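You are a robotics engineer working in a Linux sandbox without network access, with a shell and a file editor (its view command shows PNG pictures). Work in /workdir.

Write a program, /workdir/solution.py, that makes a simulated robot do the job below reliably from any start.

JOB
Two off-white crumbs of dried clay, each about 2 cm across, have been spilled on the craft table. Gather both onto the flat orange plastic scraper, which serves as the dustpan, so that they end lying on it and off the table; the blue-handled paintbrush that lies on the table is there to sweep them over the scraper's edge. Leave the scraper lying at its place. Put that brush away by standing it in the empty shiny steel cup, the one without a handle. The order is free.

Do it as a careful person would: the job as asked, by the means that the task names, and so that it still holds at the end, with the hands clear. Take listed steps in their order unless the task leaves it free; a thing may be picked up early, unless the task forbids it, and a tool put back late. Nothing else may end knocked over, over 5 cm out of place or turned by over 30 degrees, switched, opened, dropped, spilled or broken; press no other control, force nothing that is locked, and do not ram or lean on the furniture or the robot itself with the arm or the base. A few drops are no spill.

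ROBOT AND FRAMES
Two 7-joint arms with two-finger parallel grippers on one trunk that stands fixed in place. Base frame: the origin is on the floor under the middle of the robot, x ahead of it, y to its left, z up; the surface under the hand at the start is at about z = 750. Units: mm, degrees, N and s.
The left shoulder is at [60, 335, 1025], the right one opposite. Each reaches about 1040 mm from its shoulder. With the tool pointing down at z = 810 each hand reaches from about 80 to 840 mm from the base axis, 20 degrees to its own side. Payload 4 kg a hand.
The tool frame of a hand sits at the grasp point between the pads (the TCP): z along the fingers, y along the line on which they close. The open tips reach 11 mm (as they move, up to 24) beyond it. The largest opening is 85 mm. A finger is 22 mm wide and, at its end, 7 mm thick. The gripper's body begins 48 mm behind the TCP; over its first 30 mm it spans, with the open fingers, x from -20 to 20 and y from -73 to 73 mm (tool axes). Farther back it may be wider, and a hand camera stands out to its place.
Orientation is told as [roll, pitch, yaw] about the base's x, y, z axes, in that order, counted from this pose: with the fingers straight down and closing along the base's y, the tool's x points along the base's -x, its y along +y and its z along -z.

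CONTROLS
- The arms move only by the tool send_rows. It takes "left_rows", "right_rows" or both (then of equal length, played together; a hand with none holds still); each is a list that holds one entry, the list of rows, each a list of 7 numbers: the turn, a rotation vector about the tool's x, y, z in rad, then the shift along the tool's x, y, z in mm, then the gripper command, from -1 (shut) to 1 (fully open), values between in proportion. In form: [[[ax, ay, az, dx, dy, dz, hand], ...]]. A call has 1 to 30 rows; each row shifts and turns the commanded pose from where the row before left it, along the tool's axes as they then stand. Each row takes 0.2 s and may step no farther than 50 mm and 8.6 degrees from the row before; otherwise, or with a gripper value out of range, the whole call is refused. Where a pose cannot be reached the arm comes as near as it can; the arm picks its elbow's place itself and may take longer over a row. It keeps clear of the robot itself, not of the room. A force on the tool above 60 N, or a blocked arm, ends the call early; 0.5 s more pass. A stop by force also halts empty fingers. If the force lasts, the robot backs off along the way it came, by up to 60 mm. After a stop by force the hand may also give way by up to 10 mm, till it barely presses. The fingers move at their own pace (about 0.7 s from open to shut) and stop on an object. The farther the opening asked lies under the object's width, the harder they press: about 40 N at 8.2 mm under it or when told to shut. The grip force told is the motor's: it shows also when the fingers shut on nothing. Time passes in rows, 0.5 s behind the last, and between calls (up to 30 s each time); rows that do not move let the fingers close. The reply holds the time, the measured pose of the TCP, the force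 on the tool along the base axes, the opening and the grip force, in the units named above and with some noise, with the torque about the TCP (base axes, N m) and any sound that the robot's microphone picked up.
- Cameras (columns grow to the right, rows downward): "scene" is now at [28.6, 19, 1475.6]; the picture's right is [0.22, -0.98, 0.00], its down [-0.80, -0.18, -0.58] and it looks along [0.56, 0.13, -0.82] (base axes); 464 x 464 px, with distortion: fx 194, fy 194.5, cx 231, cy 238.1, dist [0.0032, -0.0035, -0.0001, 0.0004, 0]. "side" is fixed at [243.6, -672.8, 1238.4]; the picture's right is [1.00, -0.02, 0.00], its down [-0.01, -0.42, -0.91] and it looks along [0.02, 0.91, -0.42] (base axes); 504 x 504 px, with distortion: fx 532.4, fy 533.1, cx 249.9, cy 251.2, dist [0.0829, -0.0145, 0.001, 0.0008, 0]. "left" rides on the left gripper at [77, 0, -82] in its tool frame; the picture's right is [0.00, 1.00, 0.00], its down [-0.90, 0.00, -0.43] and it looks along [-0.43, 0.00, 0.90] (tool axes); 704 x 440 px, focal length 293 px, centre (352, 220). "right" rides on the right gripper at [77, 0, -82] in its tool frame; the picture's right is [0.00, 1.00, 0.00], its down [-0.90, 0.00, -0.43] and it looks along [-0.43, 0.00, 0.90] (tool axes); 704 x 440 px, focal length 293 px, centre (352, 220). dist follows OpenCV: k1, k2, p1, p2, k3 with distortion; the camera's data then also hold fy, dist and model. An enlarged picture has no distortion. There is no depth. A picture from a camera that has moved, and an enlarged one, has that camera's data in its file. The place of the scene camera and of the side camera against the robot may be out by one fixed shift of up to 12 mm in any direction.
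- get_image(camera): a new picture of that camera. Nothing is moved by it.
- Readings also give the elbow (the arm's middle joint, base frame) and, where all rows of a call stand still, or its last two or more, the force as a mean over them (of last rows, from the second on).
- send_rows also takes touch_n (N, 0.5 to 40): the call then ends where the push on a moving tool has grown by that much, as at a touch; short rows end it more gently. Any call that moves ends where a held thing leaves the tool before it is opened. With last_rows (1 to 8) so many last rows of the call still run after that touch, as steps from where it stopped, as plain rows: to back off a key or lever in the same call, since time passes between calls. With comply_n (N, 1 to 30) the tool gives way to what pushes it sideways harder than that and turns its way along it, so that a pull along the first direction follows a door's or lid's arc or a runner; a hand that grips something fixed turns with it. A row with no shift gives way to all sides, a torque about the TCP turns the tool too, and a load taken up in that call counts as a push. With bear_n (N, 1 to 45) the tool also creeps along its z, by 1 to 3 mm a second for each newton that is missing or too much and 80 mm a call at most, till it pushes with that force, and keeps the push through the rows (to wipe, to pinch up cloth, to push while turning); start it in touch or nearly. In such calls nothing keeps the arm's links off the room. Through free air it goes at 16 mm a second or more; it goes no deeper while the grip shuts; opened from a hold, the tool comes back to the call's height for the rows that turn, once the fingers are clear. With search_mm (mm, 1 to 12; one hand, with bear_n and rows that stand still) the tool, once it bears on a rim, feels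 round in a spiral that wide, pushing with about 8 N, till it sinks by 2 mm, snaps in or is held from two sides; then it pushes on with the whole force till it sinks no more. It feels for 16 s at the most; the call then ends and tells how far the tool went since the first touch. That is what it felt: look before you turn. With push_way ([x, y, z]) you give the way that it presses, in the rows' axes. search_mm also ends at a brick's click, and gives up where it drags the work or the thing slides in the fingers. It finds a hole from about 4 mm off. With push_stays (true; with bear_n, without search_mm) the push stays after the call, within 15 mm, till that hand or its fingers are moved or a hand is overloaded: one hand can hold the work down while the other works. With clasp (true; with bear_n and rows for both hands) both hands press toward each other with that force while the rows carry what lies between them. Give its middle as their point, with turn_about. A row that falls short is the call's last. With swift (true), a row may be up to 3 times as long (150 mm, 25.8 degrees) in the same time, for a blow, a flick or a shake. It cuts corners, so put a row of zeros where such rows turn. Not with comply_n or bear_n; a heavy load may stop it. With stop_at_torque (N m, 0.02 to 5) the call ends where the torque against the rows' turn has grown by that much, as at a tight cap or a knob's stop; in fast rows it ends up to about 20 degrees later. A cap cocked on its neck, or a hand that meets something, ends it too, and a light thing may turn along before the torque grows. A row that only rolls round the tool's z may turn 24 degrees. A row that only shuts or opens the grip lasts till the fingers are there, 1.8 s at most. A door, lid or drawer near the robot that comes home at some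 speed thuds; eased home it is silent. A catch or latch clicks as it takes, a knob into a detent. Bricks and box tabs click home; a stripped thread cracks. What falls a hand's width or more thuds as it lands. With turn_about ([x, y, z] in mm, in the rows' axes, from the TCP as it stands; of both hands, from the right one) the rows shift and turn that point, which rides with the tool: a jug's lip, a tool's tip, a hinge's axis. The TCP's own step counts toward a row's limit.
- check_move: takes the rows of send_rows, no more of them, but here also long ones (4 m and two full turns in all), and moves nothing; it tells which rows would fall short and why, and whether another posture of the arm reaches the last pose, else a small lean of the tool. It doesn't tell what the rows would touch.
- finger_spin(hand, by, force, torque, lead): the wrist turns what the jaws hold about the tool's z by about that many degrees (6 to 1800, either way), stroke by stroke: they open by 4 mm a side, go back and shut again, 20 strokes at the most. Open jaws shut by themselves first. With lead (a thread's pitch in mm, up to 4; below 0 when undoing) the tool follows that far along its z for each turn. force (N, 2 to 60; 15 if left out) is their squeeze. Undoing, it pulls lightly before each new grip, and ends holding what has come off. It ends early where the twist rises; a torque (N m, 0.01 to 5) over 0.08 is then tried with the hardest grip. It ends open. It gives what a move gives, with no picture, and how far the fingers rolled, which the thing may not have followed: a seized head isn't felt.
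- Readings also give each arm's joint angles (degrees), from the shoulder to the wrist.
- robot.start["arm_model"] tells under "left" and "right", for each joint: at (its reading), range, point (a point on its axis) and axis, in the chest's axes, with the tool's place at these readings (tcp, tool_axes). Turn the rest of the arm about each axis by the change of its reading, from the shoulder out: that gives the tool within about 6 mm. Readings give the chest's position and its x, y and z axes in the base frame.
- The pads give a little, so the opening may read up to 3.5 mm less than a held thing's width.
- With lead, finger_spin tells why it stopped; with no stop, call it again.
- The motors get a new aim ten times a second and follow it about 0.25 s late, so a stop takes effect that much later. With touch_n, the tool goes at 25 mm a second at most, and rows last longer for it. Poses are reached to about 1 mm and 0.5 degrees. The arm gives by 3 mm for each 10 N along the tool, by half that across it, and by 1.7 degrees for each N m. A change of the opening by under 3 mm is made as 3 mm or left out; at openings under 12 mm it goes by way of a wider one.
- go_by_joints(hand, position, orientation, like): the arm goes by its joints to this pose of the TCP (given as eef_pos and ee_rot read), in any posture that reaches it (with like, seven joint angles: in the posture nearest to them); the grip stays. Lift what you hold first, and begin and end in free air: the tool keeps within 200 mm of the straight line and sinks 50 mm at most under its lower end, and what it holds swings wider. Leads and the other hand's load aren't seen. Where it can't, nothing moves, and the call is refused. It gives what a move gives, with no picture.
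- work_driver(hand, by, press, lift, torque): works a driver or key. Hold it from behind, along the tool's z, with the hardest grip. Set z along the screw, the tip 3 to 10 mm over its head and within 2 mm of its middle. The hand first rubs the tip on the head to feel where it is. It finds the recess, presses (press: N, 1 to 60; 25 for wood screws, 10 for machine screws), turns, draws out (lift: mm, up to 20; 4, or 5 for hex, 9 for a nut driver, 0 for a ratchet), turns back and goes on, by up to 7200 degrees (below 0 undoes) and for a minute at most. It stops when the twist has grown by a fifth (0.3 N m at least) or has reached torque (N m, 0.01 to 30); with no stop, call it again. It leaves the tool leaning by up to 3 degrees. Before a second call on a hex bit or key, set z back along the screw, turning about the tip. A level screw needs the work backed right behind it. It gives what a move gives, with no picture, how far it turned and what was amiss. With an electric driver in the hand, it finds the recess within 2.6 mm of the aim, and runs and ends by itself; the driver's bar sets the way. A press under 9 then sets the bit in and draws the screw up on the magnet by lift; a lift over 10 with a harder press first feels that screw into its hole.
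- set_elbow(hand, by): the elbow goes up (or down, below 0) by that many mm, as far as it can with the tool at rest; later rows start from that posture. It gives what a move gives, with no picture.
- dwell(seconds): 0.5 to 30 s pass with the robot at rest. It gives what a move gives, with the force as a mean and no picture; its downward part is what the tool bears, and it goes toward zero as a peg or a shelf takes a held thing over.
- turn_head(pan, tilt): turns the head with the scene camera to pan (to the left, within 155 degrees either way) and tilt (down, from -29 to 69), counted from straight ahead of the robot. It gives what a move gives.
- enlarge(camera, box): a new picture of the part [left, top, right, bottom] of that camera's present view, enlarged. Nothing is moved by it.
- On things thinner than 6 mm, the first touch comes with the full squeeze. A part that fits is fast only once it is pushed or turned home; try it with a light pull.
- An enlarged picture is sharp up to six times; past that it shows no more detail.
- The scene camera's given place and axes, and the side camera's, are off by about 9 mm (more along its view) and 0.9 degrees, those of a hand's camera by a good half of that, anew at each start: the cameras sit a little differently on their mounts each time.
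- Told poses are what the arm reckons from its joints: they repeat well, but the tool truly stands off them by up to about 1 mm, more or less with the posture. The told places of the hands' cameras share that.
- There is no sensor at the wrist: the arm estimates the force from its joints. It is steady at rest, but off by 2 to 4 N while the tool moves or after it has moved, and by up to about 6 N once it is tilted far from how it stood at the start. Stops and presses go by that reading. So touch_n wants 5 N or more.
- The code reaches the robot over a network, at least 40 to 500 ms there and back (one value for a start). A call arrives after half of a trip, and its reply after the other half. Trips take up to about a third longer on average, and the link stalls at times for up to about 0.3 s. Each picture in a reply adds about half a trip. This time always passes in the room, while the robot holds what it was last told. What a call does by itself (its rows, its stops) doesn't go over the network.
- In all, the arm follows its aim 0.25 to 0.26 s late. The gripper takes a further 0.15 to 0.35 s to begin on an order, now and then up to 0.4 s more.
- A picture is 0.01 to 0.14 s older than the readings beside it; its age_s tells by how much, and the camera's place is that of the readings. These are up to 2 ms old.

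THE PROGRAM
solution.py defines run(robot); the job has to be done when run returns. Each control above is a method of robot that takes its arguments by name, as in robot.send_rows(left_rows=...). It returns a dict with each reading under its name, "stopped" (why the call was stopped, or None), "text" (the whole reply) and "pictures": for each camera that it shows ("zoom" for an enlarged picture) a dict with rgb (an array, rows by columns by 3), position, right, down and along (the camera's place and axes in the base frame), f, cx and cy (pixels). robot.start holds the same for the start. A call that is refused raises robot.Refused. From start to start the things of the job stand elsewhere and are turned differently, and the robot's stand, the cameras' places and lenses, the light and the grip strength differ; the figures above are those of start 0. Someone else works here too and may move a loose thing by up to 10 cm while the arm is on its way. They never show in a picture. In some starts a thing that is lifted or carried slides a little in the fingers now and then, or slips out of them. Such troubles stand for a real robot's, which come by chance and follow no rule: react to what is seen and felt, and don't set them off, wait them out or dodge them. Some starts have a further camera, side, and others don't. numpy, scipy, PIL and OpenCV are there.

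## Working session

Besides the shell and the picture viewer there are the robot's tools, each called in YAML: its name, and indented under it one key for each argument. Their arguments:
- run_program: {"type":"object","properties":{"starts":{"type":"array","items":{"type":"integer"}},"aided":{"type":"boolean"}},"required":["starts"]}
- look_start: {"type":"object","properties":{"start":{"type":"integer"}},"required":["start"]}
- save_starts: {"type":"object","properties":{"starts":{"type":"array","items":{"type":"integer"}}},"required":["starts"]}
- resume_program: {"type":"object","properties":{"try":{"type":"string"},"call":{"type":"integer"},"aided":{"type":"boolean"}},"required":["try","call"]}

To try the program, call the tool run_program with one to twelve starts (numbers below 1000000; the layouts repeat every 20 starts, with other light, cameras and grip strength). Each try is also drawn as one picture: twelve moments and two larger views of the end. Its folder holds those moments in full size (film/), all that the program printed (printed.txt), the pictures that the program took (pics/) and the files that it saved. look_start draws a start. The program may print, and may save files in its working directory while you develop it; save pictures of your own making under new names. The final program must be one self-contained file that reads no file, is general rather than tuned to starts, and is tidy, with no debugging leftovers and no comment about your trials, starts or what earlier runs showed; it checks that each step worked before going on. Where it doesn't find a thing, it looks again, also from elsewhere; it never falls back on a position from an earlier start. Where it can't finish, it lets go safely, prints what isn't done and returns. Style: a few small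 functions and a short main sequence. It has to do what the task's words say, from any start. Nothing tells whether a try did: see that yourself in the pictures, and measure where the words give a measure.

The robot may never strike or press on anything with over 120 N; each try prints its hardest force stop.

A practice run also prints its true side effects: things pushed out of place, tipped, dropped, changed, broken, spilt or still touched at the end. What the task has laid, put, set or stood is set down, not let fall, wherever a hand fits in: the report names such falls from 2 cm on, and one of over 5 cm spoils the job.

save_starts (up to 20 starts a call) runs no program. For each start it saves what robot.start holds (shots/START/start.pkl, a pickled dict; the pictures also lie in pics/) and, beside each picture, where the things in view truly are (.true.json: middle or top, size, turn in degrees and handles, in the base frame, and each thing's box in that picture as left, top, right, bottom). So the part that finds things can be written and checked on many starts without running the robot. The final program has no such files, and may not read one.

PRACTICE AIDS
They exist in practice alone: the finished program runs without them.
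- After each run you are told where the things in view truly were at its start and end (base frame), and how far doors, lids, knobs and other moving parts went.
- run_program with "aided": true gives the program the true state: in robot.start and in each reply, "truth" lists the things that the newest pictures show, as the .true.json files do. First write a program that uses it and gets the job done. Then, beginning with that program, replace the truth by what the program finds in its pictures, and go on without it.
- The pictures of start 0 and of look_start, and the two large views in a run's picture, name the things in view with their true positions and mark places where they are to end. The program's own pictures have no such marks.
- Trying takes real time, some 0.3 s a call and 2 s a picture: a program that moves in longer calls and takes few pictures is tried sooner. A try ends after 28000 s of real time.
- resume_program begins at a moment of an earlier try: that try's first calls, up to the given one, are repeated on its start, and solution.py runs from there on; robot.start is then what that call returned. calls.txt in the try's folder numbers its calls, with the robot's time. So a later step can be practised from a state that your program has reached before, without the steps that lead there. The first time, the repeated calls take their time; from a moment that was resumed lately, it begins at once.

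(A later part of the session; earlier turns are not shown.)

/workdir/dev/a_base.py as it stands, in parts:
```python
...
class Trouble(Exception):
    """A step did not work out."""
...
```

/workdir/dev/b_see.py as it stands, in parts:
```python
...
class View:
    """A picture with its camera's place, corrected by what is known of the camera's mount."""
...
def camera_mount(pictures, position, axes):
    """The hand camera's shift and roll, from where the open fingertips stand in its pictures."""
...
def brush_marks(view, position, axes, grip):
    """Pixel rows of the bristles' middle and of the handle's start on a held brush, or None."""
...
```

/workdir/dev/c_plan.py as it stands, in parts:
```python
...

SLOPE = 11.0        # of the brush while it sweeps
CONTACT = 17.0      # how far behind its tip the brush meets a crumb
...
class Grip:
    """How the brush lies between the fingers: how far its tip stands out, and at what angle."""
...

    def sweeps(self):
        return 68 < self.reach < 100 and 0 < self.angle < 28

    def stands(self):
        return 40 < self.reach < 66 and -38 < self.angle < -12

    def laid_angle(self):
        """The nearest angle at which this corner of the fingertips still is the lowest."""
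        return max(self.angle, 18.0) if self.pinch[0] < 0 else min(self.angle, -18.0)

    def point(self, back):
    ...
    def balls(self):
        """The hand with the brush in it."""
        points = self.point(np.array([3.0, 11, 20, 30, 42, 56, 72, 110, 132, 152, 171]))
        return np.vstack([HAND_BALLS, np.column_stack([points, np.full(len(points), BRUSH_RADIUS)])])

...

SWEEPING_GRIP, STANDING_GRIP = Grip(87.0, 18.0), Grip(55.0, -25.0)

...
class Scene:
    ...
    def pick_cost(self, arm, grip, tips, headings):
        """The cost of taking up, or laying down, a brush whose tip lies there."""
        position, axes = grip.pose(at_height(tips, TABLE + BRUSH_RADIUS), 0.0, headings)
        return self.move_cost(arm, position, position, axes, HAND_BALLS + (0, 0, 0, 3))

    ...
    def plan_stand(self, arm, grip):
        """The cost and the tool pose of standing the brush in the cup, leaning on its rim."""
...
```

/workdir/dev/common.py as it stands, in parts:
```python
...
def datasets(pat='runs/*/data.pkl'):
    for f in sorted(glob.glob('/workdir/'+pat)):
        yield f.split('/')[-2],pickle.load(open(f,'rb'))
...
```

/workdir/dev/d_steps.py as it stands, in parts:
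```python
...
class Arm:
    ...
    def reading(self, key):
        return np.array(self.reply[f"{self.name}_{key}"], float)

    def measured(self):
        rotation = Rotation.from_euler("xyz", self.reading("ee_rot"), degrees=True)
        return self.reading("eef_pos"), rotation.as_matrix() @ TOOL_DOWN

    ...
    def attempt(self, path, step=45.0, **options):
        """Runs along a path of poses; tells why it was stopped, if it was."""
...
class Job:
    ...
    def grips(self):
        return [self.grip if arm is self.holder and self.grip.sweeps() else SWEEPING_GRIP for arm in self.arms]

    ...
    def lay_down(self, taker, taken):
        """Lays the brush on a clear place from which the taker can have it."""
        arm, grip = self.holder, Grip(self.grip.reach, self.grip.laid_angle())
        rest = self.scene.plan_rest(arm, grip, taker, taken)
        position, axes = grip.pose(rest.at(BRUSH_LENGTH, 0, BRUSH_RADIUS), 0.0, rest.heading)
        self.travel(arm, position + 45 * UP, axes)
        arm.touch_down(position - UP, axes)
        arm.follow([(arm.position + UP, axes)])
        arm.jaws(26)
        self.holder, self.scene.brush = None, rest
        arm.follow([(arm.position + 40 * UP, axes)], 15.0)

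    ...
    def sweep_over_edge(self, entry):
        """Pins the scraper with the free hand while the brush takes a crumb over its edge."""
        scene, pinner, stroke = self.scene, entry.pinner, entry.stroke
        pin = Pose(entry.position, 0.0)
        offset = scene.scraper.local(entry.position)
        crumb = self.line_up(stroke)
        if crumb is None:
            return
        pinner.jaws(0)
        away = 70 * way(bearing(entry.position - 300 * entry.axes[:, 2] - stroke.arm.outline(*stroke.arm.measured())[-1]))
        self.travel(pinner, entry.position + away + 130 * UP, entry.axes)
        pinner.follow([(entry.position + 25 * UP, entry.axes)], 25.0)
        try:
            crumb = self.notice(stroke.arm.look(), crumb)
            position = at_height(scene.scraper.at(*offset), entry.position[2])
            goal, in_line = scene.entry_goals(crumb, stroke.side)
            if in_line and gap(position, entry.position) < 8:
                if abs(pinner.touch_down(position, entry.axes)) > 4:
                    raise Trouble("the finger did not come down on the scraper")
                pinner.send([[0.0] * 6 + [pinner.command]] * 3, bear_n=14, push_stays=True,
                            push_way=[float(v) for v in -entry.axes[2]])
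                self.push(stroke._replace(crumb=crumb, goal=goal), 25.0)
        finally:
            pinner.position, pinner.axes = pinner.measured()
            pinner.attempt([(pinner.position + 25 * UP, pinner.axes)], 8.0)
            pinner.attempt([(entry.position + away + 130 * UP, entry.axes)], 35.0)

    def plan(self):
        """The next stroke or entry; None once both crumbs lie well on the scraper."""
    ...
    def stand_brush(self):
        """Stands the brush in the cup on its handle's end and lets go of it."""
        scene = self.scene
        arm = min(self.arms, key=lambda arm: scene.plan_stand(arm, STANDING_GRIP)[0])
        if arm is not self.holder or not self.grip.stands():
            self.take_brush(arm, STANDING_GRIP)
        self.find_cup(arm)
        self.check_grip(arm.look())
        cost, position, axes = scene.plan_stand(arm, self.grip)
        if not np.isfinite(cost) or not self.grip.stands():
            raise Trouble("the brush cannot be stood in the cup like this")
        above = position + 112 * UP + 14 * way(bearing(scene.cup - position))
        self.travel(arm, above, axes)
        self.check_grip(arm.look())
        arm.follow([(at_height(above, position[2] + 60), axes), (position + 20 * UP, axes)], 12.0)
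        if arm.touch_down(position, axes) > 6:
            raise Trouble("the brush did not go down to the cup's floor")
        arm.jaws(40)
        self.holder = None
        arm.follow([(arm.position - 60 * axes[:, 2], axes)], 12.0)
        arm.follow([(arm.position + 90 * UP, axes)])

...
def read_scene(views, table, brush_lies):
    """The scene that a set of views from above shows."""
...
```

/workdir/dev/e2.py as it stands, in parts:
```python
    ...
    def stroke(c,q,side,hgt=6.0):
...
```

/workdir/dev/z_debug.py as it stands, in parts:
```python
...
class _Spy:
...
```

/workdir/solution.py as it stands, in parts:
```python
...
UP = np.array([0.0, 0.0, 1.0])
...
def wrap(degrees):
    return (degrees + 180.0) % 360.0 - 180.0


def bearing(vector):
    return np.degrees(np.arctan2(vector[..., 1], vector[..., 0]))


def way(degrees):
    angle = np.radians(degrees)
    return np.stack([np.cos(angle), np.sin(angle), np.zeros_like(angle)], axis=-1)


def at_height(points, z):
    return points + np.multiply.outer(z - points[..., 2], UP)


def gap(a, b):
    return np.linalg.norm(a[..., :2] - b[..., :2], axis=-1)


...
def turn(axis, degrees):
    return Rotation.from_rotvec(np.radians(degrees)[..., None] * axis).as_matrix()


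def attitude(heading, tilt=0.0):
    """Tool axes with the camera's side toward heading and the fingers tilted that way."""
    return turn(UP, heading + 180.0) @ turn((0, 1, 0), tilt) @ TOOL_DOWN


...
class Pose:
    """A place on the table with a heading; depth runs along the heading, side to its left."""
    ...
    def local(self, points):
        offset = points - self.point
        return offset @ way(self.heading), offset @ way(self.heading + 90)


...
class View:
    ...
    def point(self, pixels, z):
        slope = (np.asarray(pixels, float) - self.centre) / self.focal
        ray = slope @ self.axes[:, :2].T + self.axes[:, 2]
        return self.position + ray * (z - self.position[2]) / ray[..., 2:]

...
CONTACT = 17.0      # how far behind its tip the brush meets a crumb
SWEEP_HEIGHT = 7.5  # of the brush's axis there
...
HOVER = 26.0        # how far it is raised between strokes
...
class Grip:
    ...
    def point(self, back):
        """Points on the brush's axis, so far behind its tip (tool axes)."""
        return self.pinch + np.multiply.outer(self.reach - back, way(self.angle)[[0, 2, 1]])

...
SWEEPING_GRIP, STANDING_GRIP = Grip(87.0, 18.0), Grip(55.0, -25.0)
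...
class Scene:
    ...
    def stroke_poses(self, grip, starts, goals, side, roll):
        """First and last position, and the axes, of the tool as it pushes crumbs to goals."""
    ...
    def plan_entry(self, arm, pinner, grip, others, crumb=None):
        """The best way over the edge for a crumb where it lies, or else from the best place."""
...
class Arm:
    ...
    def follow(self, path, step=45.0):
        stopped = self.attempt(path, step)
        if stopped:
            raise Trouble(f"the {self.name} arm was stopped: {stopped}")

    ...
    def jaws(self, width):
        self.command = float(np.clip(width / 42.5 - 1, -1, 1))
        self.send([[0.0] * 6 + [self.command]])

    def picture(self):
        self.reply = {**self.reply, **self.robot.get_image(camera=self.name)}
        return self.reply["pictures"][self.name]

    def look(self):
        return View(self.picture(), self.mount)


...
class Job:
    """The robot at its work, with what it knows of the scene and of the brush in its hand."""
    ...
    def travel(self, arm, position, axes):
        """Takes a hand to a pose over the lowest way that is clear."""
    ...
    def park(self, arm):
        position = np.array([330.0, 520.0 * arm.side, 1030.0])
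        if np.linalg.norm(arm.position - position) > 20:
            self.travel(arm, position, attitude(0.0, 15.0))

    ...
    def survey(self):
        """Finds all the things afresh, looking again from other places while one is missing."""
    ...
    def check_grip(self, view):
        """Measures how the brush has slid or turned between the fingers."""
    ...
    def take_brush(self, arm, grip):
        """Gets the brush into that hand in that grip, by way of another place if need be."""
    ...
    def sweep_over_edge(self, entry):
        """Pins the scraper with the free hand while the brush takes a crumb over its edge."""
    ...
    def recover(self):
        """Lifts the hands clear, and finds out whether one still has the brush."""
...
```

resume_program:
  try: "013_start0"
  call: 74
  aided: true

```text
start 0: the program ran to its end; ended at 115 s after 16 calls; force stops 0; side effects: blue brush is still touched; scraper is still touched; picture: runs/015_start0/film.png
truly, at the start (base frame, mm): blue paintbrush middle [463.0, 31.0, 754.0], turned -80.0 degrees; clay crumb middle [350.0, 45.0, 757.0], turned -141.0 degrees; orange plastic scraper middle [351.0, -141.0, 751.0], turned 57.0 degrees; clay crumb middle [344.0, 93.0, 756.0], turned -99.0 degrees; steel tool cup middle [475.0, 196.0, 795.0], turned -116.0 degrees; clay berry pot middle [663.0, -228.0, 775.0], turned 170.0 degrees; checked drying tray middle [660.0, -240.0, 754.0], turned 90.0 degrees; clay pebble pot middle [669.0, -284.0, 775.0], turned 130.0 degrees
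truly, at the end (base frame, mm): blue paintbrush middle [278.0, -143.0, 780.0], turned -36.0 degrees; clay crumb middle [326.0, -193.0, 757.0], turned -158.0 degrees; orange plastic scraper middle [351.0, -140.0, 751.0], turned 57.0 degrees; clay crumb middle [344.0, 93.0, 756.0], turned -99.0 degrees; steel tool cup middle [475.0, 196.0, 795.0], turned -116.0 degrees; checked drying tray middle [660.0, -240.0, 754.0], turned 90.0 degrees; clay flower pot middle [675.0, -340.0, 775.0], turned 90.0 degrees; white tile middle [738.0, 22.0, 755.0], turned 93.0 degrees; black saucepan middle [805.0, -21.0, 817.0], turned -36.0 degrees; unpainted puppy figurine middle [638.0, -450.0, 776.0], turned 100.0 degrees
```

```bash
cd /workdir && cat runs/015*/log.txt
```

```text
start (np.float64(-42.15261116973742), np.float64(-5.243074782136574)) 758.0062843468176
-25.0 h5.5 crumb -13.2 -7.9 z7.0 t0 brush 18 -35.0 F [ 1.  -2.  -1.3] S [351.0, -141.0] w 8.4
-22.0 h5.5 crumb -10.9 -7.6 z7.0 t0 brush 18 -35.0 F [ 0.  -2.2 -0.8] S [351.0, -141.0] w 8.4
-20.5 h5.5 crumb -9.6 -7.9 z7.0 t0 brush 18 -35.0 F [-0.4 -1.9 -0.5] S [351.0, -141.0] w 8.4
-19.0 h5.5 crumb -8.7 -7.4 z7.0 t0 brush 18 -35.0 F [-0.5 -2.1 -0.2] S [351.0, -141.0] w 8.4
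-18.0 h7.2 crumb -8.7 -7.4 z7.0 t6 brush 18 -36.0 F [-0.5 -2.4  1.2] S [351.0, -141.0] w 8.4
-17.0 h9.0 crumb -8.7 -7.4 z7.0 t3 brush 18 -36.0 F [ 0.7 -1.7  0. ] S [351.0, -141.0] w 8.4
-15.0 h11.0 crumb -8.7 -7.4 z7.0 t4 brush 17 -36.0 F [ 0.8 -2.2  0.3] S [351.0, -141.0] w 8.4
-13.0 h13.0 crumb -8.7 -7.4 z7.0 t0 brush 17 -36.0 F [ 1.2 -1.7 -1.3] S [351.0, -141.0] w 8.4
-11.0 h14.4 crumb -8.7 -7.4 z7.0 t0 brush 17 -36.0 F [ 0.2 -1.3 -0.4] S [351.0, -141.0] w 8.4
 -8.0 h16.5 crumb -8.7 -7.4 z7.0 t0 brush 17 -36.0 F [ 0.3 -1.1 -0.5] S [351.0, -141.0] w 8.4
 -5.0 h17.2 crumb -8.7 -7.4 z7.0 t0 brush 17 -36.0 F [-0.4 -1.4 -0.4] S [351.0, -141.0] w 8.4
 -2.0 h18.0 crumb -8.7 -7.4 z7.0 t0 brush 17 -36.0 F [ 1.1 -1.2  0.3] S [351.0, -140.0] w 8.4
  1.0 h18.0 crumb -8.7 -7.4 z7.0 t0 brush 17 -36.0 F [ 0.9 -1.5 -0.8] S [351.0, -140.0] w 8.4
  5.0 h18.0 crumb -8.7 -7.4 z7.0 t0 brush 17 -36.0 F [ 0.2 -1.2 -0.4] S [351.0, -140.0] w 8.4
```

```bash
cd /workdir && python - <<'EOF'
import json,glob
d=json.load(open(sorted(glob.glob('shots/0/pics/*right.true.json')+glob.glob('shots/0/pics/*left.true.json')+glob.glob('shots/0/pics/*scene.true.json'))[-1]))
d=d if isinstance(d,list) else d.get('things',d)
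for t in d:
    if any(k in t['name'] for k in ('paintbrush','crumb','scraper')): print(t)
EOF
python - <<'EOF'
from PIL import Image
P='/workdir/runs/013_start0/pics/'
ims=[Image.open(P+n).crop((200,40,440,230)).resize((720,570),Image.BICUBIC) for n in ('075_left.png','085_left.png','095_left.png','179_left.png')]
W=Image.new('RGB',(1440,1140))
for i,im in enumerate(ims): W.paste(im,(720*(i%2),570*(i//2)))
W.save('/workdir/dev/m1.png')
EOF
```

```text
{'name': 'blue paintbrush', 'centre': [463.0, 31.0, 754.0], 'size': [175.0, 9.0, 8.0], 'yaw': -80.0, 'tilt': 1, 'foot_top_z': [749.0, 759.0], 'box': [232, 252, 273, 255]}
{'name': 'clay crumb', 'centre': [350.0, 45.0, 757.0], 'size': [20.0, 19.0, 14.0], 'yaw': -141.0, 'tilt': 0, 'foot_top_z': [750.0, 764.0]}
{'name': 'orange plastic scraper', 'centre': [351.0, -141.0, 751.0], 'size': [97.0, 48.0, 2.0], 'yaw': 57.0, 'tilt': 0, 'foot_top_z': [750.0, 752.0], 'box': [281, 277, 305, 299]}
{'name': 'clay crumb', 'centre': [344.0, 93.0, 756.0], 'size': [17.0, 17.0, 12.0], 'yaw': -99.0, 'tilt': 1, 'foot_top_z': [750.0, 762.0]}
```

View /workdir/dev/m1.png

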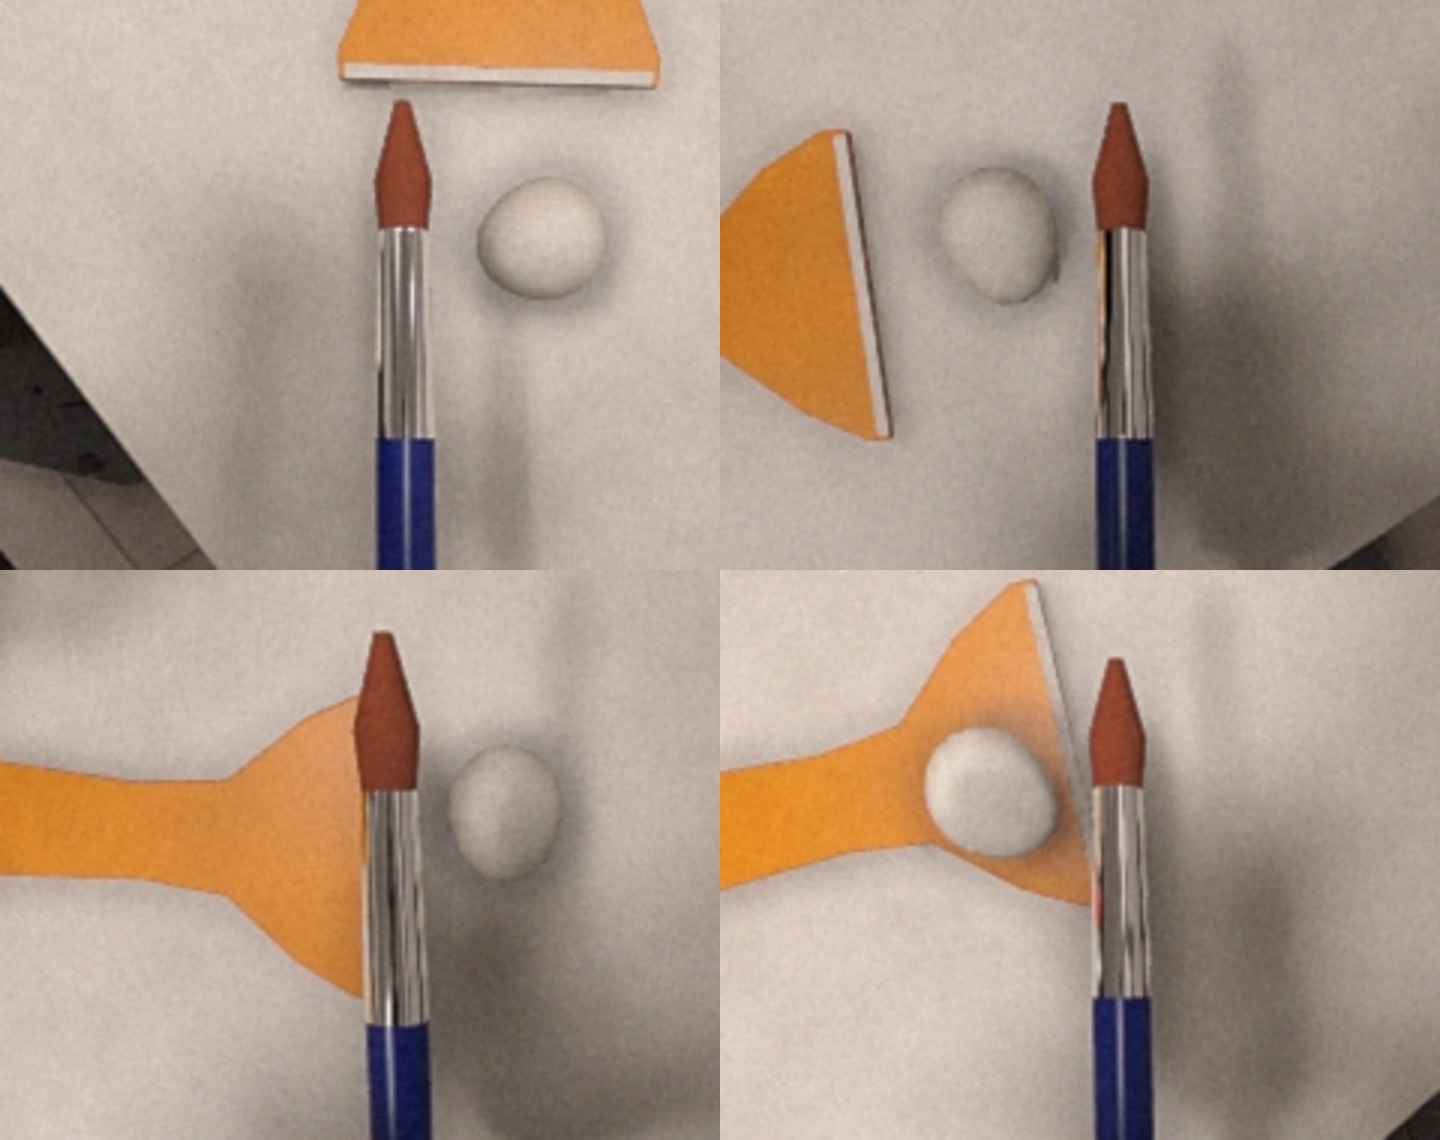

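```bash
cd /workdir && cat > dev/e10_tail.py <<'EOF'

def run(robot):
    robot = _Spy(robot)
    job = Job(robot); job.survey()
    sc = job.scene; L, R = job.arms; T = _S['truth']
    rng = np.random.default_rng(SEED)
    res = open('res.txt', 'w')
    names = ['clay crumb20', 'clay crumb17']
    def sync():
        s = T['orange plastic scraper']; sc.scraper = Pose(np.array(s['centre']) - 48.5 * way(s['yaw']), s['yaw'])
        sc.crumbs = [at_height(np.array(T[n]['centre']), 757.0) for n in names]
    def notice(view, crumb=None):
        i = None if crumb is None else int(np.argmin([gap(c, crumb) for c in sc.crumbs]))
        sync(); return None if i is None else sc.crumbs[i]
    job.notice = notice
    def carry(k, goal, drop):
        R.picture(); sync(); c = sc.crumbs[k]; A = attitude(0.0, 0.0)
        z = 750 + 26.5 + (T[names[k]]['foot_top_z'][0] > 750.5) * 1.5
        R.jaws(40); job.travel(R, at_height(c, 850.0), A); R.picture(); sync(); c = sc.crumbs[k]
        R.follow([(at_height(c, 800.0), A), (at_height(c, z), A)], 15.0); R.jaws(12)
        R.follow([(at_height(c, 850.0), A)], 25.0)
        if drop: A = turn(way(rng.uniform(0, 360)), 40.0) @ A
        job.travel(R, at_height(goal, 850.0), A)
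        R.follow([(at_height(goal, 800.0 if drop else z), A)], 20.0); R.jaws(40)
        R.follow([(at_height(goal, 870.0), A)], 30.0); job.travel(R, at_height(goal, 900.0) - (40, 0, 0), attitude(0.0, 0.0)); R.picture(); sync()
    for trial, (name, speed, depths, heights) in enumerate(VARIANTS):
      for k in (0, 1):
        try:
            if job.holder is not L or not 10 < job.grip.angle < 26: job.take_brush(L, SWEEPING_GRIP)
            job.park(L)
            for _ in range(8):
                if T[names[k]]['tilt'] < 12: break
                carry(k, np.array([400.0, -330.0, 757.0]), True)
            entry = sc.plan_entry(L, R, job.grip, [])
            carry(k, sc.scraper.at(-22, entry.stroke.side * 4), False)
            job.park(R)
            entry = sc.plan_entry(L, R, job.grip, [], sc.crumbs[k])
            before = sc.scraper; a0 = [job.grip.angle]; t0 = T[names[k]]['tilt']; s0 = sc.scraper.local(sc.crumbs[k])[1]
            def push(stroke, _):
                a0[0] = job.grip.angle
                first, last, axes = sc.stroke_poses(job.grip, *stroke[1:])
                fwd = way(bearing(last - first)); d0 = sc.scraper.local(first + axes @ job.grip.point(CONTACT))[0]
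                at = lambda d: first + fwd * (d - d0) / (fwd @ way(sc.scraper.heading)) + UP * (np.interp(d, depths, heights) - SWEEP_HEIGHT)
                L.follow([(first - HOVER * axes[:, 2], axes), (at(d0), axes), (at(-32), axes)], 10.0)
                ds = list(np.arange(-32 + speed / 5, depths[-1], speed / 5)) + [depths[-1]]
                L.follow([(at(d), axes) for d in ds], 45.0)
                L.follow([(at(depths[-1] - 5) - 20 * axes[:, 2], axes)], 10.0)
                job.check_grip(L.look()); sync()
            job.push = push
            job.sweep_over_edge(entry); job.park(R); L.picture(); sync()
            d, s = sc.scraper.local(sc.crumbs[k]); c = T[names[k]]
            print(name, k, 't0=%d' % t0, 'land %.0f %.0f' % (d, (s - s0) * entry.stroke.side), 'foot%d t%d' % (c['foot_top_z'][0] - 750, c['tilt']),
                  'piv %.0f' % (a0[0] - job.grip.angle), 'S %.0f/%.0f' % (gap(before.point, sc.scraper.point), wrap(sc.scraper.heading - before.heading)), file=res, flush=True)
            job.park(L); carry(k, np.array([430.0 + 60 * k, -240.0, 757.0]), T[names[k]]['tilt'] > 12)
        except Exception as e:
            print(name, k, 'ERR', repr(e)[:100], file=res, flush=True)
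            job.recover(); job.park(R); job.park(L)
EOF
cat > dev/exp10.sh <<'EOF'
cd /workdir; cat dev/[a-d]_*.py dev/z_debug.py dev/e10_tail.py dev/variants.py > solution.py; python -m py_compile solution.py
EOF
cat > dev/variants.py <<'EOF'
SEED = 1
VARIANTS = [('flat7.5@25', 25, [-40, 5], [7.5, 7.5]), ('flat7.5@90', 90, [-40, 5], [7.5, 7.5]), ('flat6@90', 90, [-40, 5], [6, 6]),
 ('rise5.5-12@50', 50, [-40, -20, -8, 5], [5.5, 5.5, 12, 12]), ('rise5.5-12@90', 90, [-40, -20, -8, 5], [5.5, 5.5, 12, 12]),
 ('rise5-10late@50', 50, [-40, -16, -4, 5], [5, 5, 10, 10]), ('flat6@50', 50, [-40, 5], [6, 6]), ('flat7@180', 180, [-40, 4], [7, 7])]
EOF
sh dev/exp10.sh
```

```text
(no output)
```

run_program:
  starts: [0]
  aided: true

```text
start 0: the program ran to its end; ended at 279 s after 189 calls; force stops 0; side effects: none; picture: runs/016_start0/film.png
truly, at the start (base frame, mm): blue paintbrush middle [463.0, 31.0, 754.0], turned -80.0 degrees; clay crumb middle [350.0, 45.0, 757.0], turned -141.0 degrees; orange plastic scraper middle [351.0, -141.0, 751.0], turned 57.0 degrees; clay crumb middle [344.0, 93.0, 756.0], turned -99.0 degrees; steel tool cup middle [475.0, 196.0, 795.0], turned -116.0 degrees; clay berry pot middle [663.0, -228.0, 775.0], turned 170.0 degrees; checked drying tray middle [660.0, -240.0, 754.0], turned 90.0 degrees; clay pebble pot middle [669.0, -284.0, 775.0], turned 130.0 degrees
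truly, at the end (base frame, mm): blue paintbrush middle [291.0, -46.0, 754.0], turned -36.0 degrees; clay crumb middle [342.0, -168.0, 759.0], turned 18.0 degrees; orange plastic scraper middle [351.0, -141.0, 751.0], turned 57.0 degrees; clay crumb middle [344.0, 93.0, 756.0], turned -99.0 degrees; steel tool cup middle [475.0, 196.0, 795.0], turned -116.0 degrees; pink needle tool middle [350.0, 649.0, 753.0], turned 90.0 degrees; patterned mug middle [570.0, 464.0, 797.0], turned 150.0 degrees; clear clay press plate middle [568.0, 625.0, 767.0], turned 98.0 degrees; grey work tile middle [600.0, -600.0, 753.0], turned 85.0 degrees; unpainted puppy figurine middle [638.0, -450.0, 776.0], turned 100.0 degrees; sealed white clay pack middle [681.0, 520.0, 757.0]
```

```bash
cd /workdir && cat runs/016*/res.txt; grep -E "STOP|CHK|!!|Trace" runs/016*/log.txt | cut -c1-200 | head
```

```text
flat7.5@25 0 t0=0 land 21 2 foot-3 t153 piv 16 S 1/0
flat7.5@25 0 ERR Trouble('the left arm was stopped: stopped in row 6 (left hand): the held thing left the tool; the c
flat7.5@25 1 ERR Trouble('the brush is not where it was')
flat7.5@90 0 ERR Trouble('the brush is not where it was')
flat7.5@90 1 ERR Trouble('the brush is not where it was')
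flat6@90 0 ERR Trouble('the brush is not where it was')
flat6@90 1 ERR Trouble('the brush is not where it was')
rise5.5-12@50 0 ERR Trouble('the brush is not where it was')
rise5.5-12@50 1 ERR Trouble('the brush is not where it was')
rise5.5-12@90 0 ERR Trouble('the brush is not where it was')
rise5.5-12@90 1 ERR Trouble('the brush is not where it was')
rise5-10late@50 0 ERR Trouble('the brush is not where it was')
rise5-10late@50 1 ERR Trouble('the brush is not where it was')
flat6@50 0 ERR Trouble('the brush is not where it was')
flat6@50 1 ERR Trouble('the brush is not where it was')
flat7@180 0 ERR Trouble('the brush is not where it was')
flat7@180 1 ERR Trouble('the brush is not where it was')
114.4 #81    STOP stopped in row 6 (left hand): the held thing left the tool; the commanded pose is now the measured one
125.4 #88 pick_up left G87/18 !! the brush is not where it was
136.0 #95 pick_up left G87/18 !! the brush is not where it was
146.5 #102 pick_up left G87/18 !! the brush is not where it was
157.0 #109 pick_up left G87/18 !! the brush is not where it was
167.3 #116 pick_up left G87/18 !! the brush is not where it was
177.7 #123 pick_up left G87/18 !! the brush is not where it was
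188.8 #130 pick_up left G87/18 !! the brush is not where it was
199.8 #137 pick_up left G87/18 !! the brush is not where it was
210.4 #144 pick_up left G87/18 !! the brush is not where it was
```

```bash
cd /workdir && head -12 runs/016*/log.txt | cut -c1-260; ls runs/016*/pics | grep png | sed -n 18,30p | tr '\n' ' '; sed -n 70,84p runs/016*/calls.txt | tr '\n' ';'
```

```text
 32.5 #24 survey => (240.3,136.2) (203.4,103.6) | T (204,102 z7 t0) (241,133 z6 t1) S351,-141,57
 52.2 #34    touch left 0.1 [-0.3  0.7  1.3] stopped in row 10 (l
 55.9 #39 pick_up left G87/18 => (240.3,136.2) (203.4,103.6) grip 86.5/18.8 w8.7 | T (204,102 z7 t0) (241,133 z6 t1) S351,-141,57 B err[-0.7 -0.2 -0.8] slope 1/2
 97.7 #69    touch right -1.9 [ 2.3 -0.9  5.5] None
107.9 #76 sweep_over_edge cost 49 left [ 316. -203.]->[ 340. -169.] s-1 r0 pin z[-5.2  3.4 -7.9] x59 => (21.0,-7.2) (240.1,132.8) grip 84.6/2.7 w8.4 | T (21,-7 z9 t153) (241,133 z6 t1) S351,-141,57 B err[-2.5  0.  -2.2] slope -5/18
114.4 #81    STOP stopped in row 6 (left hand): the held thing left the tool; the commanded pose is now the measured one
125.4 #88 pick_up left G87/18 !! the brush is not where it was
136.0 #95 pick_up left G87/18 !! the brush is not where it was
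146.5 #102 pick_up left G87/18 !! the brush is not where it was
157.0 #109 pick_up left G87/18 !! the brush is not where it was
167.3 #116 pick_up left G87/18 !! the brush is not where it was
177.7 #123 pick_up left G87/18 !! the brush is not where it was
074_left.png 080_left.png 089_left.png 095_left.png 105_left.png 114_left.png 122_left.png 130_left.png 138_left.png 146_left.png 154_left.png 162_left.png 170_left.png 70 98.9 s send_rows;71 100.7 s send_rows;72 103.0 s send_rows;73 104.2 s send_rows;74 104.3 s get_image;75 105.8 s send_rows;76 107.9 s send_rows;77 108.1 s check_move;78 112.4 s send_rows;79 112.5 s get_image;80 112.7 s check_move;81 114.4 s send_rows;82 116.4 s send_rows;83 116.5 s check_move;84 120.1 s send_rows;
```

View /workdir/runs/016_start0/film.png

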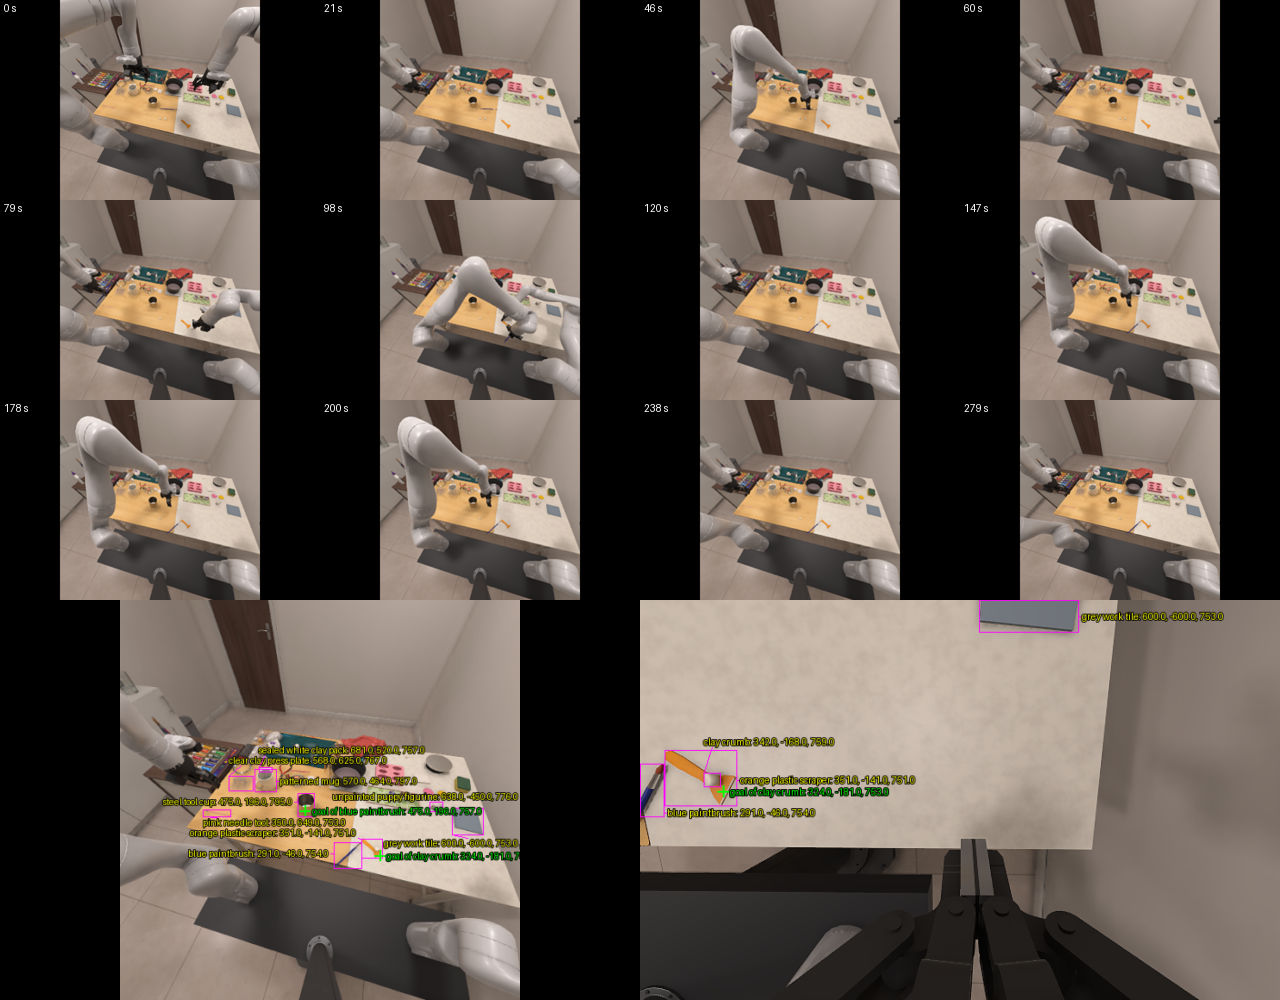

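```bash
cd /workdir
python - <<'EOF'
import re
p='dev/c_plan.py'; s=open(p).read()
s=s.replace('''    def sweeps(self):
        return 68 < self.reach < 100 and 0 < self.angle < 28

    def stands(self):
        return 40 < self.reach < 66 and -38 < self.angle < -12

    def laid_angle(self):
        """The nearest angle at which this corner of the fingertips still is the lowest."""
        return max(self.angle, 18.0) if self.pinch[0] < 0 else min(self.angle, -18.0)
''','''    def is_good(self):
        return abs(self.reach - GRIP.reach) < 8 and -13 < self.angle < 6
''')
s=s.replace("SWEEPING_GRIP, STANDING_GRIP = Grip(87.0, 18.0), Grip(55.0, -25.0)","GRIP = Grip(63.0, 0.0)")
s=s.replace("[3.0, 11, 20, 30, 42, 56, 72, 110, 132, 152, 171]","[3.0, 11, 20, 30, 42, 85, 102, 120, 137, 154, 171]")
open(p,'w').write(s)
p='dev/d_steps.py'; s=open(p).read()
s=s.replace("SWEEPING_GRIP","GRIP").replace("STANDING_GRIP","GRIP").replace(".sweeps()",".is_good()").replace(".stands()",".is_good()")
s=s.replace("Grip(self.grip.reach, self.grip.laid_angle())","Grip(self.grip.reach, self.grip.angle)")
s=s.replace('''            pinner.attempt([(entry.position + away + 130 * UP, entry.axes)], 35.0)
''','''            pinner.attempt([(entry.position + away + 130 * UP, entry.axes)], 35.0)
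            self.park(pinner)
''')
open(p,'w').write(s)
p='dev/e10_tail.py'; s=open(p).read()
s=s.replace("not 10 < job.grip.angle < 26: job.take_brush(L, SWEEPING_GRIP)","not job.grip.is_good(): job.take_brush(L, GRIP)")
s=s.replace("job.recover(); job.park(R); job.park(L)","job.recover(); job.park(R); job.park(L); R.picture(); b = T['blue paintbrush']; sc.brush = Pose(np.array(b['centre']) - 87.5 * way(b['yaw']), b['yaw'])")
open(p,'w').write(s)
EOF
sh dev/exp10.sh
```

```text
(no output)
```

run_program:
  starts: [0]
  aided: true

```text
start 0: the program ran to its end; ended at 66 s after 57 calls; force stops 0; side effects: blue brush is still touched; picture: runs/017_start0/film.png
truly, at the start (base frame, mm): blue paintbrush middle [463.0, 31.0, 754.0], turned -80.0 degrees; clay crumb middle [350.0, 45.0, 757.0], turned -141.0 degrees; orange plastic scraper middle [351.0, -141.0, 751.0], turned 57.0 degrees; clay crumb middle [344.0, 93.0, 756.0], turned -99.0 degrees; steel tool cup middle [475.0, 196.0, 795.0], turned -116.0 degrees; clay berry pot middle [663.0, -228.0, 775.0], turned 170.0 degrees; checked drying tray middle [660.0, -240.0, 754.0], turned 90.0 degrees; clay pebble pot middle [669.0, -284.0, 775.0], turned 130.0 degrees
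truly, at the end (base frame, mm): blue paintbrush middle [314.0, 520.0, 1003.0], turned 0.0 degrees; clay crumb middle [350.0, 45.0, 757.0], turned -141.0 degrees; orange plastic scraper middle [351.0, -141.0, 751.0], turned 57.0 degrees; clay crumb middle [344.0, 93.0, 756.0], turned -99.0 degrees; steel tool cup middle [475.0, 196.0, 795.0], turned -116.0 degrees; pink needle tool middle [350.0, 649.0, 753.0], turned 90.0 degrees; patterned mug middle [570.0, 464.0, 797.0], turned 150.0 degrees; clear clay press plate middle [568.0, 625.0, 767.0], turned 98.0 degrees; grey work tile middle [600.0, -600.0, 753.0], turned 85.0 degrees; unpainted puppy figurine middle [638.0, -450.0, 776.0], turned 100.0 degrees; sealed white clay pack middle [681.0, 520.0, 757.0]
```

```bash
cd /workdir && cat runs/017*/res.txt; grep -E "STOP|CHK|!!|Trace" runs/017*/log.txt | cut -c1-200 | head -8; grep pick_up runs/017*/log.txt | sed 's/=>.*grip/grip/; s/|.*B err/B err/' | head -5
```

```text
flat7.5@25 0 ERR TypeError("unsupported operand type(s) for *: 'NoneType' and 'int'")
flat7.5@25 1 ERR TypeError("unsupported operand type(s) for *: 'NoneType' and 'int'")
flat7.5@90 0 ERR TypeError("unsupported operand type(s) for *: 'NoneType' and 'int'")
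flat7.5@90 1 ERR TypeError("unsupported operand type(s) for *: 'NoneType' and 'int'")
flat6@90 0 ERR TypeError("unsupported operand type(s) for *: 'NoneType' and 'int'")
flat6@90 1 ERR TypeError("unsupported operand type(s) for *: 'NoneType' and 'int'")
rise5.5-12@50 0 ERR TypeError("unsupported operand type(s) for *: 'NoneType' and 'int'")
rise5.5-12@50 1 ERR TypeError("unsupported operand type(s) for *: 'NoneType' and 'int'")
rise5.5-12@90 0 ERR TypeError("unsupported operand type(s) for *: 'NoneType' and 'int'")
rise5.5-12@90 1 ERR TypeError("unsupported operand type(s) for *: 'NoneType' and 'int'")
rise5-10late@50 0 ERR TypeError("unsupported operand type(s) for *: 'NoneType' and 'int'")
rise5-10late@50 1 ERR TypeError("unsupported operand type(s) for *: 'NoneType' and 'int'")
flat6@50 0 ERR TypeError("unsupported operand type(s) for *: 'NoneType' and 'int'")
flat6@50 1 ERR TypeError("unsupported operand type(s) for *: 'NoneType' and 'int'")
flat7@180 0 ERR TypeError("unsupported operand type(s) for *: 'NoneType' and 'int'")
flat7@180 1 ERR TypeError("unsupported operand type(s) for *: 'NoneType' and 'int'")
 55.9 #39 pick_up left G63/0 grip 62.0/3.3 w8.4 B err[-4.2 -0.3 -0.8] slope 3/1
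```

```bash
cd /workdir && cat dev/t15.py; cat dev/common.py
```

```text
exec(open('dev/common.py').read())
import time
class FakeRobot: pass
for n,data in datasets():
    r=FakeRobot(); r.start=pickle.load(open('shots/0/start.pkl','rb')); job=Job(r); V=[]
    for h in('left','right'):
        Sv=[d for d in data if d['hand']==h and d['tag']=='survey']
        m=camera_mount([d['pic'] for d in Sv],*Sv[-1]['pose']); V+=[View(d['pic'],m) for d in Sv]
    job.scene=sc=read_scene(V,None,True); out=[]; t0=time.time()
    try:
      for k in range(20):
        a=job.plan()
        if a is None: break
        s=a.stroke if isinstance(a,Entry) else a
        if job.holder is not s.arm: out.append('['+s.arm.name+(' pick %.0f'%sc.pick_cost(s.arm,SWEEPING_GRIP,sc.brush.at(175),sc.brush.heading) if job.holder is None else '')+']'); job.holder=s.arm; job.grip=SWEEPING_GRIP
        out.append(('E%d:'%a.cost if isinstance(a,Entry) else '')+'%d,%d/%d'%(*s.goal[:2],s.roll))
        i=int(np.argmin([gap(c,s.crumb) for c in sc.crumbs])); sc.crumbs[i]=sc.scraper.at(15,1) if isinstance(a,Entry) else s.goal
    except Trouble as e: out.append(str(e))
    print(n,'%.1fs'%((time.time()-t0)/(k+1)),*out,[int(min(9999,sc.plan_stand(a,STANDING_GRIP)[0])) for a in job.arms])
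import glob,pickle,sys,os,json
exec(''.join(open(f).read() for f in sorted(glob.glob('/workdir/dev/[a-d]_*.py'))))
np.set_printoptions(precision=1,suppress=True,linewidth=200)
def datasets(pat='runs/*/data.pkl'):
    for f in sorted(glob.glob('/workdir/'+pat)):
        yield f.split('/')[-2],pickle.load(open(f,'rb'))
def truths(data):
    T={}
    for d in data:
        for t in d['truth']: T[t['name']+(str(int(t['size'][0])) if t['name']=='clay crumb' else '')]=t
    return T
```

```bash
cd /workdir && cat > dev/t15.py <<'EOF'
exec(open('dev/common.py').read())
import time
for a in sys.argv[1:]: exec(a)
class FakeRobot: pass
for n,data in datasets('runs/012*/data.pkl'):
    r=FakeRobot(); r.start=pickle.load(open('shots/0/start.pkl','rb')); job=Job(r); V=[]
    for h in('left','right'):
        Sv=[d for d in data if d['hand']==h and d['tag']=='survey']
        m=camera_mount([d['pic'] for d in Sv],*Sv[-1]['pose']); V+=[View(d['pic'],m) for d in Sv]
    job.scene=sc=read_scene(V,None,True); out=[]; t0=time.time(); cnt=0
    try:
      for k in range(20):
        a=job.plan()
        if a is None: break
        s=a.stroke if isinstance(a,Entry) else a
        if job.holder is not s.arm: out.append('['+s.arm.name[0]+(' %.0f'%sc.pick_cost(s.arm,GRIP,sc.brush.at(175),sc.brush.heading) if job.holder is None else '')+']'); job.holder=s.arm; job.grip=GRIP
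        out.append(('E%d'%a.cost if isinstance(a,Entry) else '.')+('/%d'%s.roll if s.roll else ''))
        i=int(np.argmin([gap(c,s.crumb) for c in sc.crumbs])); sc.crumbs[i]=sc.scraper.at(15,1) if isinstance(a,Entry) else s.goal
    except Trouble as e: out.append(str(e)[:20])
    print(n[-2:],''.join(out),[int(min(9999,sc.plan_stand(a,GRIP)[0])) for a in job.arms])
EOF
(python dev/t15.py "GRIP=Grip(63.,0.)" "SLOPE=8." > /tmp/a &  python dev/t15.py "GRIP=Grip(63.,7.)" "SLOPE=7." > /tmp/b; wait); paste -d'|' /tmp/a /tmp/b
```

```text
46 [l inf]..E74/18....E318/18 [141, 101]|46 [l inf]..E48....E292 [9999, 9999]
48 [r 0]E41..E304 [134, 99]|48 [l 0]E160..E377 [9999, 9999]
49 [r 0]..E74/18...E318/18 [133, 101]|49 [l 0]..E54...E298 [9999, 9999]
50 [l inf]..E74/-18../30...E318/-18 [136, 102]|50 [l inf]..E55../30...E300 [9999, 9999]
52 [l inf]...E67/-18./-30./30....E311/-18 [113, 96]|52 [l inf]...E63/-18......E308/-18 [9999, 9999]
53 [r 0].E65.....E309 [130, 100]|53 [r 0].E53.....E297 [9999, 9999]
55 [l 192]./30./30E90/-35./-30.../-30E334/-35 [123, 96]|55 [l 0]../30E87/-35./-30.../-30E332/-35 [9999, 9999]
56 there is no clear wa [127, 99]|56 there is no clear wa [9999, 9999]
58 [r 0]..E59../30.E304 [107, 101]|58 [r 0]..E46../30.E290 [9999, 9999]
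59 [r 0]....E49../30....E294 [114, 101]|59 [r 0]....E63/18./-30.....E308/18 [9999, 9999]
```

```bash
cd /workdir && python - <<'EOF'
p='dev/c_plan.py'; s=open(p).read()
s=s.replace("SLOPE = 11.0 ","SLOPE = 8.0  ")
open(p,'w').write(s)
p='dev/e10_tail.py'; s=open(p).read()
s=s.replace("sc = job.scene; L, R = job.arms;","sc = job.scene; L, R = min([job.arms, job.arms[::-1]], key=lambda p: sc.plan_entry(*p, GRIP, []).cost);")
s=s.replace("    job.notice = notice\n","""    job.notice = notice
    def slope():
        b = T['blue paintbrush']; p, A = L.measured(); m = A.T @ (np.array(b['centre']) - p)
        f, t = b['foot_top_z']; return np.degrees(np.arcsin(np.clip((t - f - 8) / 175, -1, 1))), m
    ROWS = [None]
    def check(view):
        ROWS[0] = brush_marks(view, *L.measured(), job.grip)
        if not 4 < L.reading('width') < 13: raise Trouble('lost')
    job.check_grip = check
    DIRTY = [True]
""")
s=s.replace("if job.holder is not L or not job.grip.is_good(): job.take_brush(L, GRIP)","if job.holder is not L or DIRTY[0]: job.take_brush(L, GRIP)")
s=s.replace("                a0[0] = job.grip.angle\n","                a0[:] = [slope()[0], ROWS[0]]\n")
s=s.replace("job.check_grip(L.look()); sync()","job.check_grip(L.look()); sync(); a0.extend([slope()[0], ROWS[0]]); DIRTY[0] = a0[2] < 5.5")
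s=s.replace("'piv %.0f' % (a0[0] - job.grip.angle)","'slope %.1f>%.1f' % (a0[0], a0[2]), 'rows', a0[3] - a0[1] if a0[1] is not None and a0[3] is not None else None")
s=s.replace("np.array([400.0, -330.0, 757.0])","np.array([400.0, -30.0, 757.0])").replace("[430.0 + 60 * k, -240.0, 757.0]","[330.0, 50.0 + 50 * k, 757.0]")
open(p,'w').write(s)
EOF
sh dev/exp10.sh
```

```text
(no output)
```

run_program:
  starts: [0]
  aided: true

```text
start 0: the program ran to its end; ended at 797 s after 617 calls; force stops 0; side effects: blue brush is still touched; picture: runs/018_start0/film.png
truly, at the start (base frame, mm): blue paintbrush middle [463.0, 31.0, 754.0], turned -80.0 degrees; clay crumb middle [350.0, 45.0, 757.0], turned -141.0 degrees; orange plastic scraper middle [351.0, -141.0, 751.0], turned 57.0 degrees; clay crumb middle [344.0, 93.0, 756.0], turned -99.0 degrees; steel tool cup middle [475.0, 196.0, 795.0], turned -116.0 degrees; clay berry pot middle [663.0, -228.0, 775.0], turned 170.0 degrees; checked drying tray middle [660.0, -240.0, 754.0], turned 90.0 degrees; clay pebble pot middle [669.0, -284.0, 775.0], turned 130.0 degrees
truly, at the end (base frame, mm): blue paintbrush middle [306.0, -520.0, 993.0], turned 0.0 degrees; clay crumb middle [488.0, -472.0, 757.0], turned -71.0 degrees; orange plastic scraper middle [350.0, -140.0, 751.0], turned 58.0 degrees; clay crumb middle [314.0, -210.0, 756.0], turned 156.0 degrees; steel tool cup middle [475.0, 196.0, 795.0], turned -116.0 degrees; pink needle tool middle [350.0, 649.0, 753.0], turned 90.0 degrees; patterned mug middle [570.0, 464.0, 797.0], turned 150.0 degrees; clear clay press plate middle [568.0, 625.0, 767.0], turned 98.0 degrees; grey work tile middle [600.0, -600.0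, 753.0], turned 85.0 degrees; unpainted puppy figurine middle [638.0, -450.0, 776.0], turned 100.0 degrees; sealed white clay pack middle [681.0, 520.0, 757.0]
```

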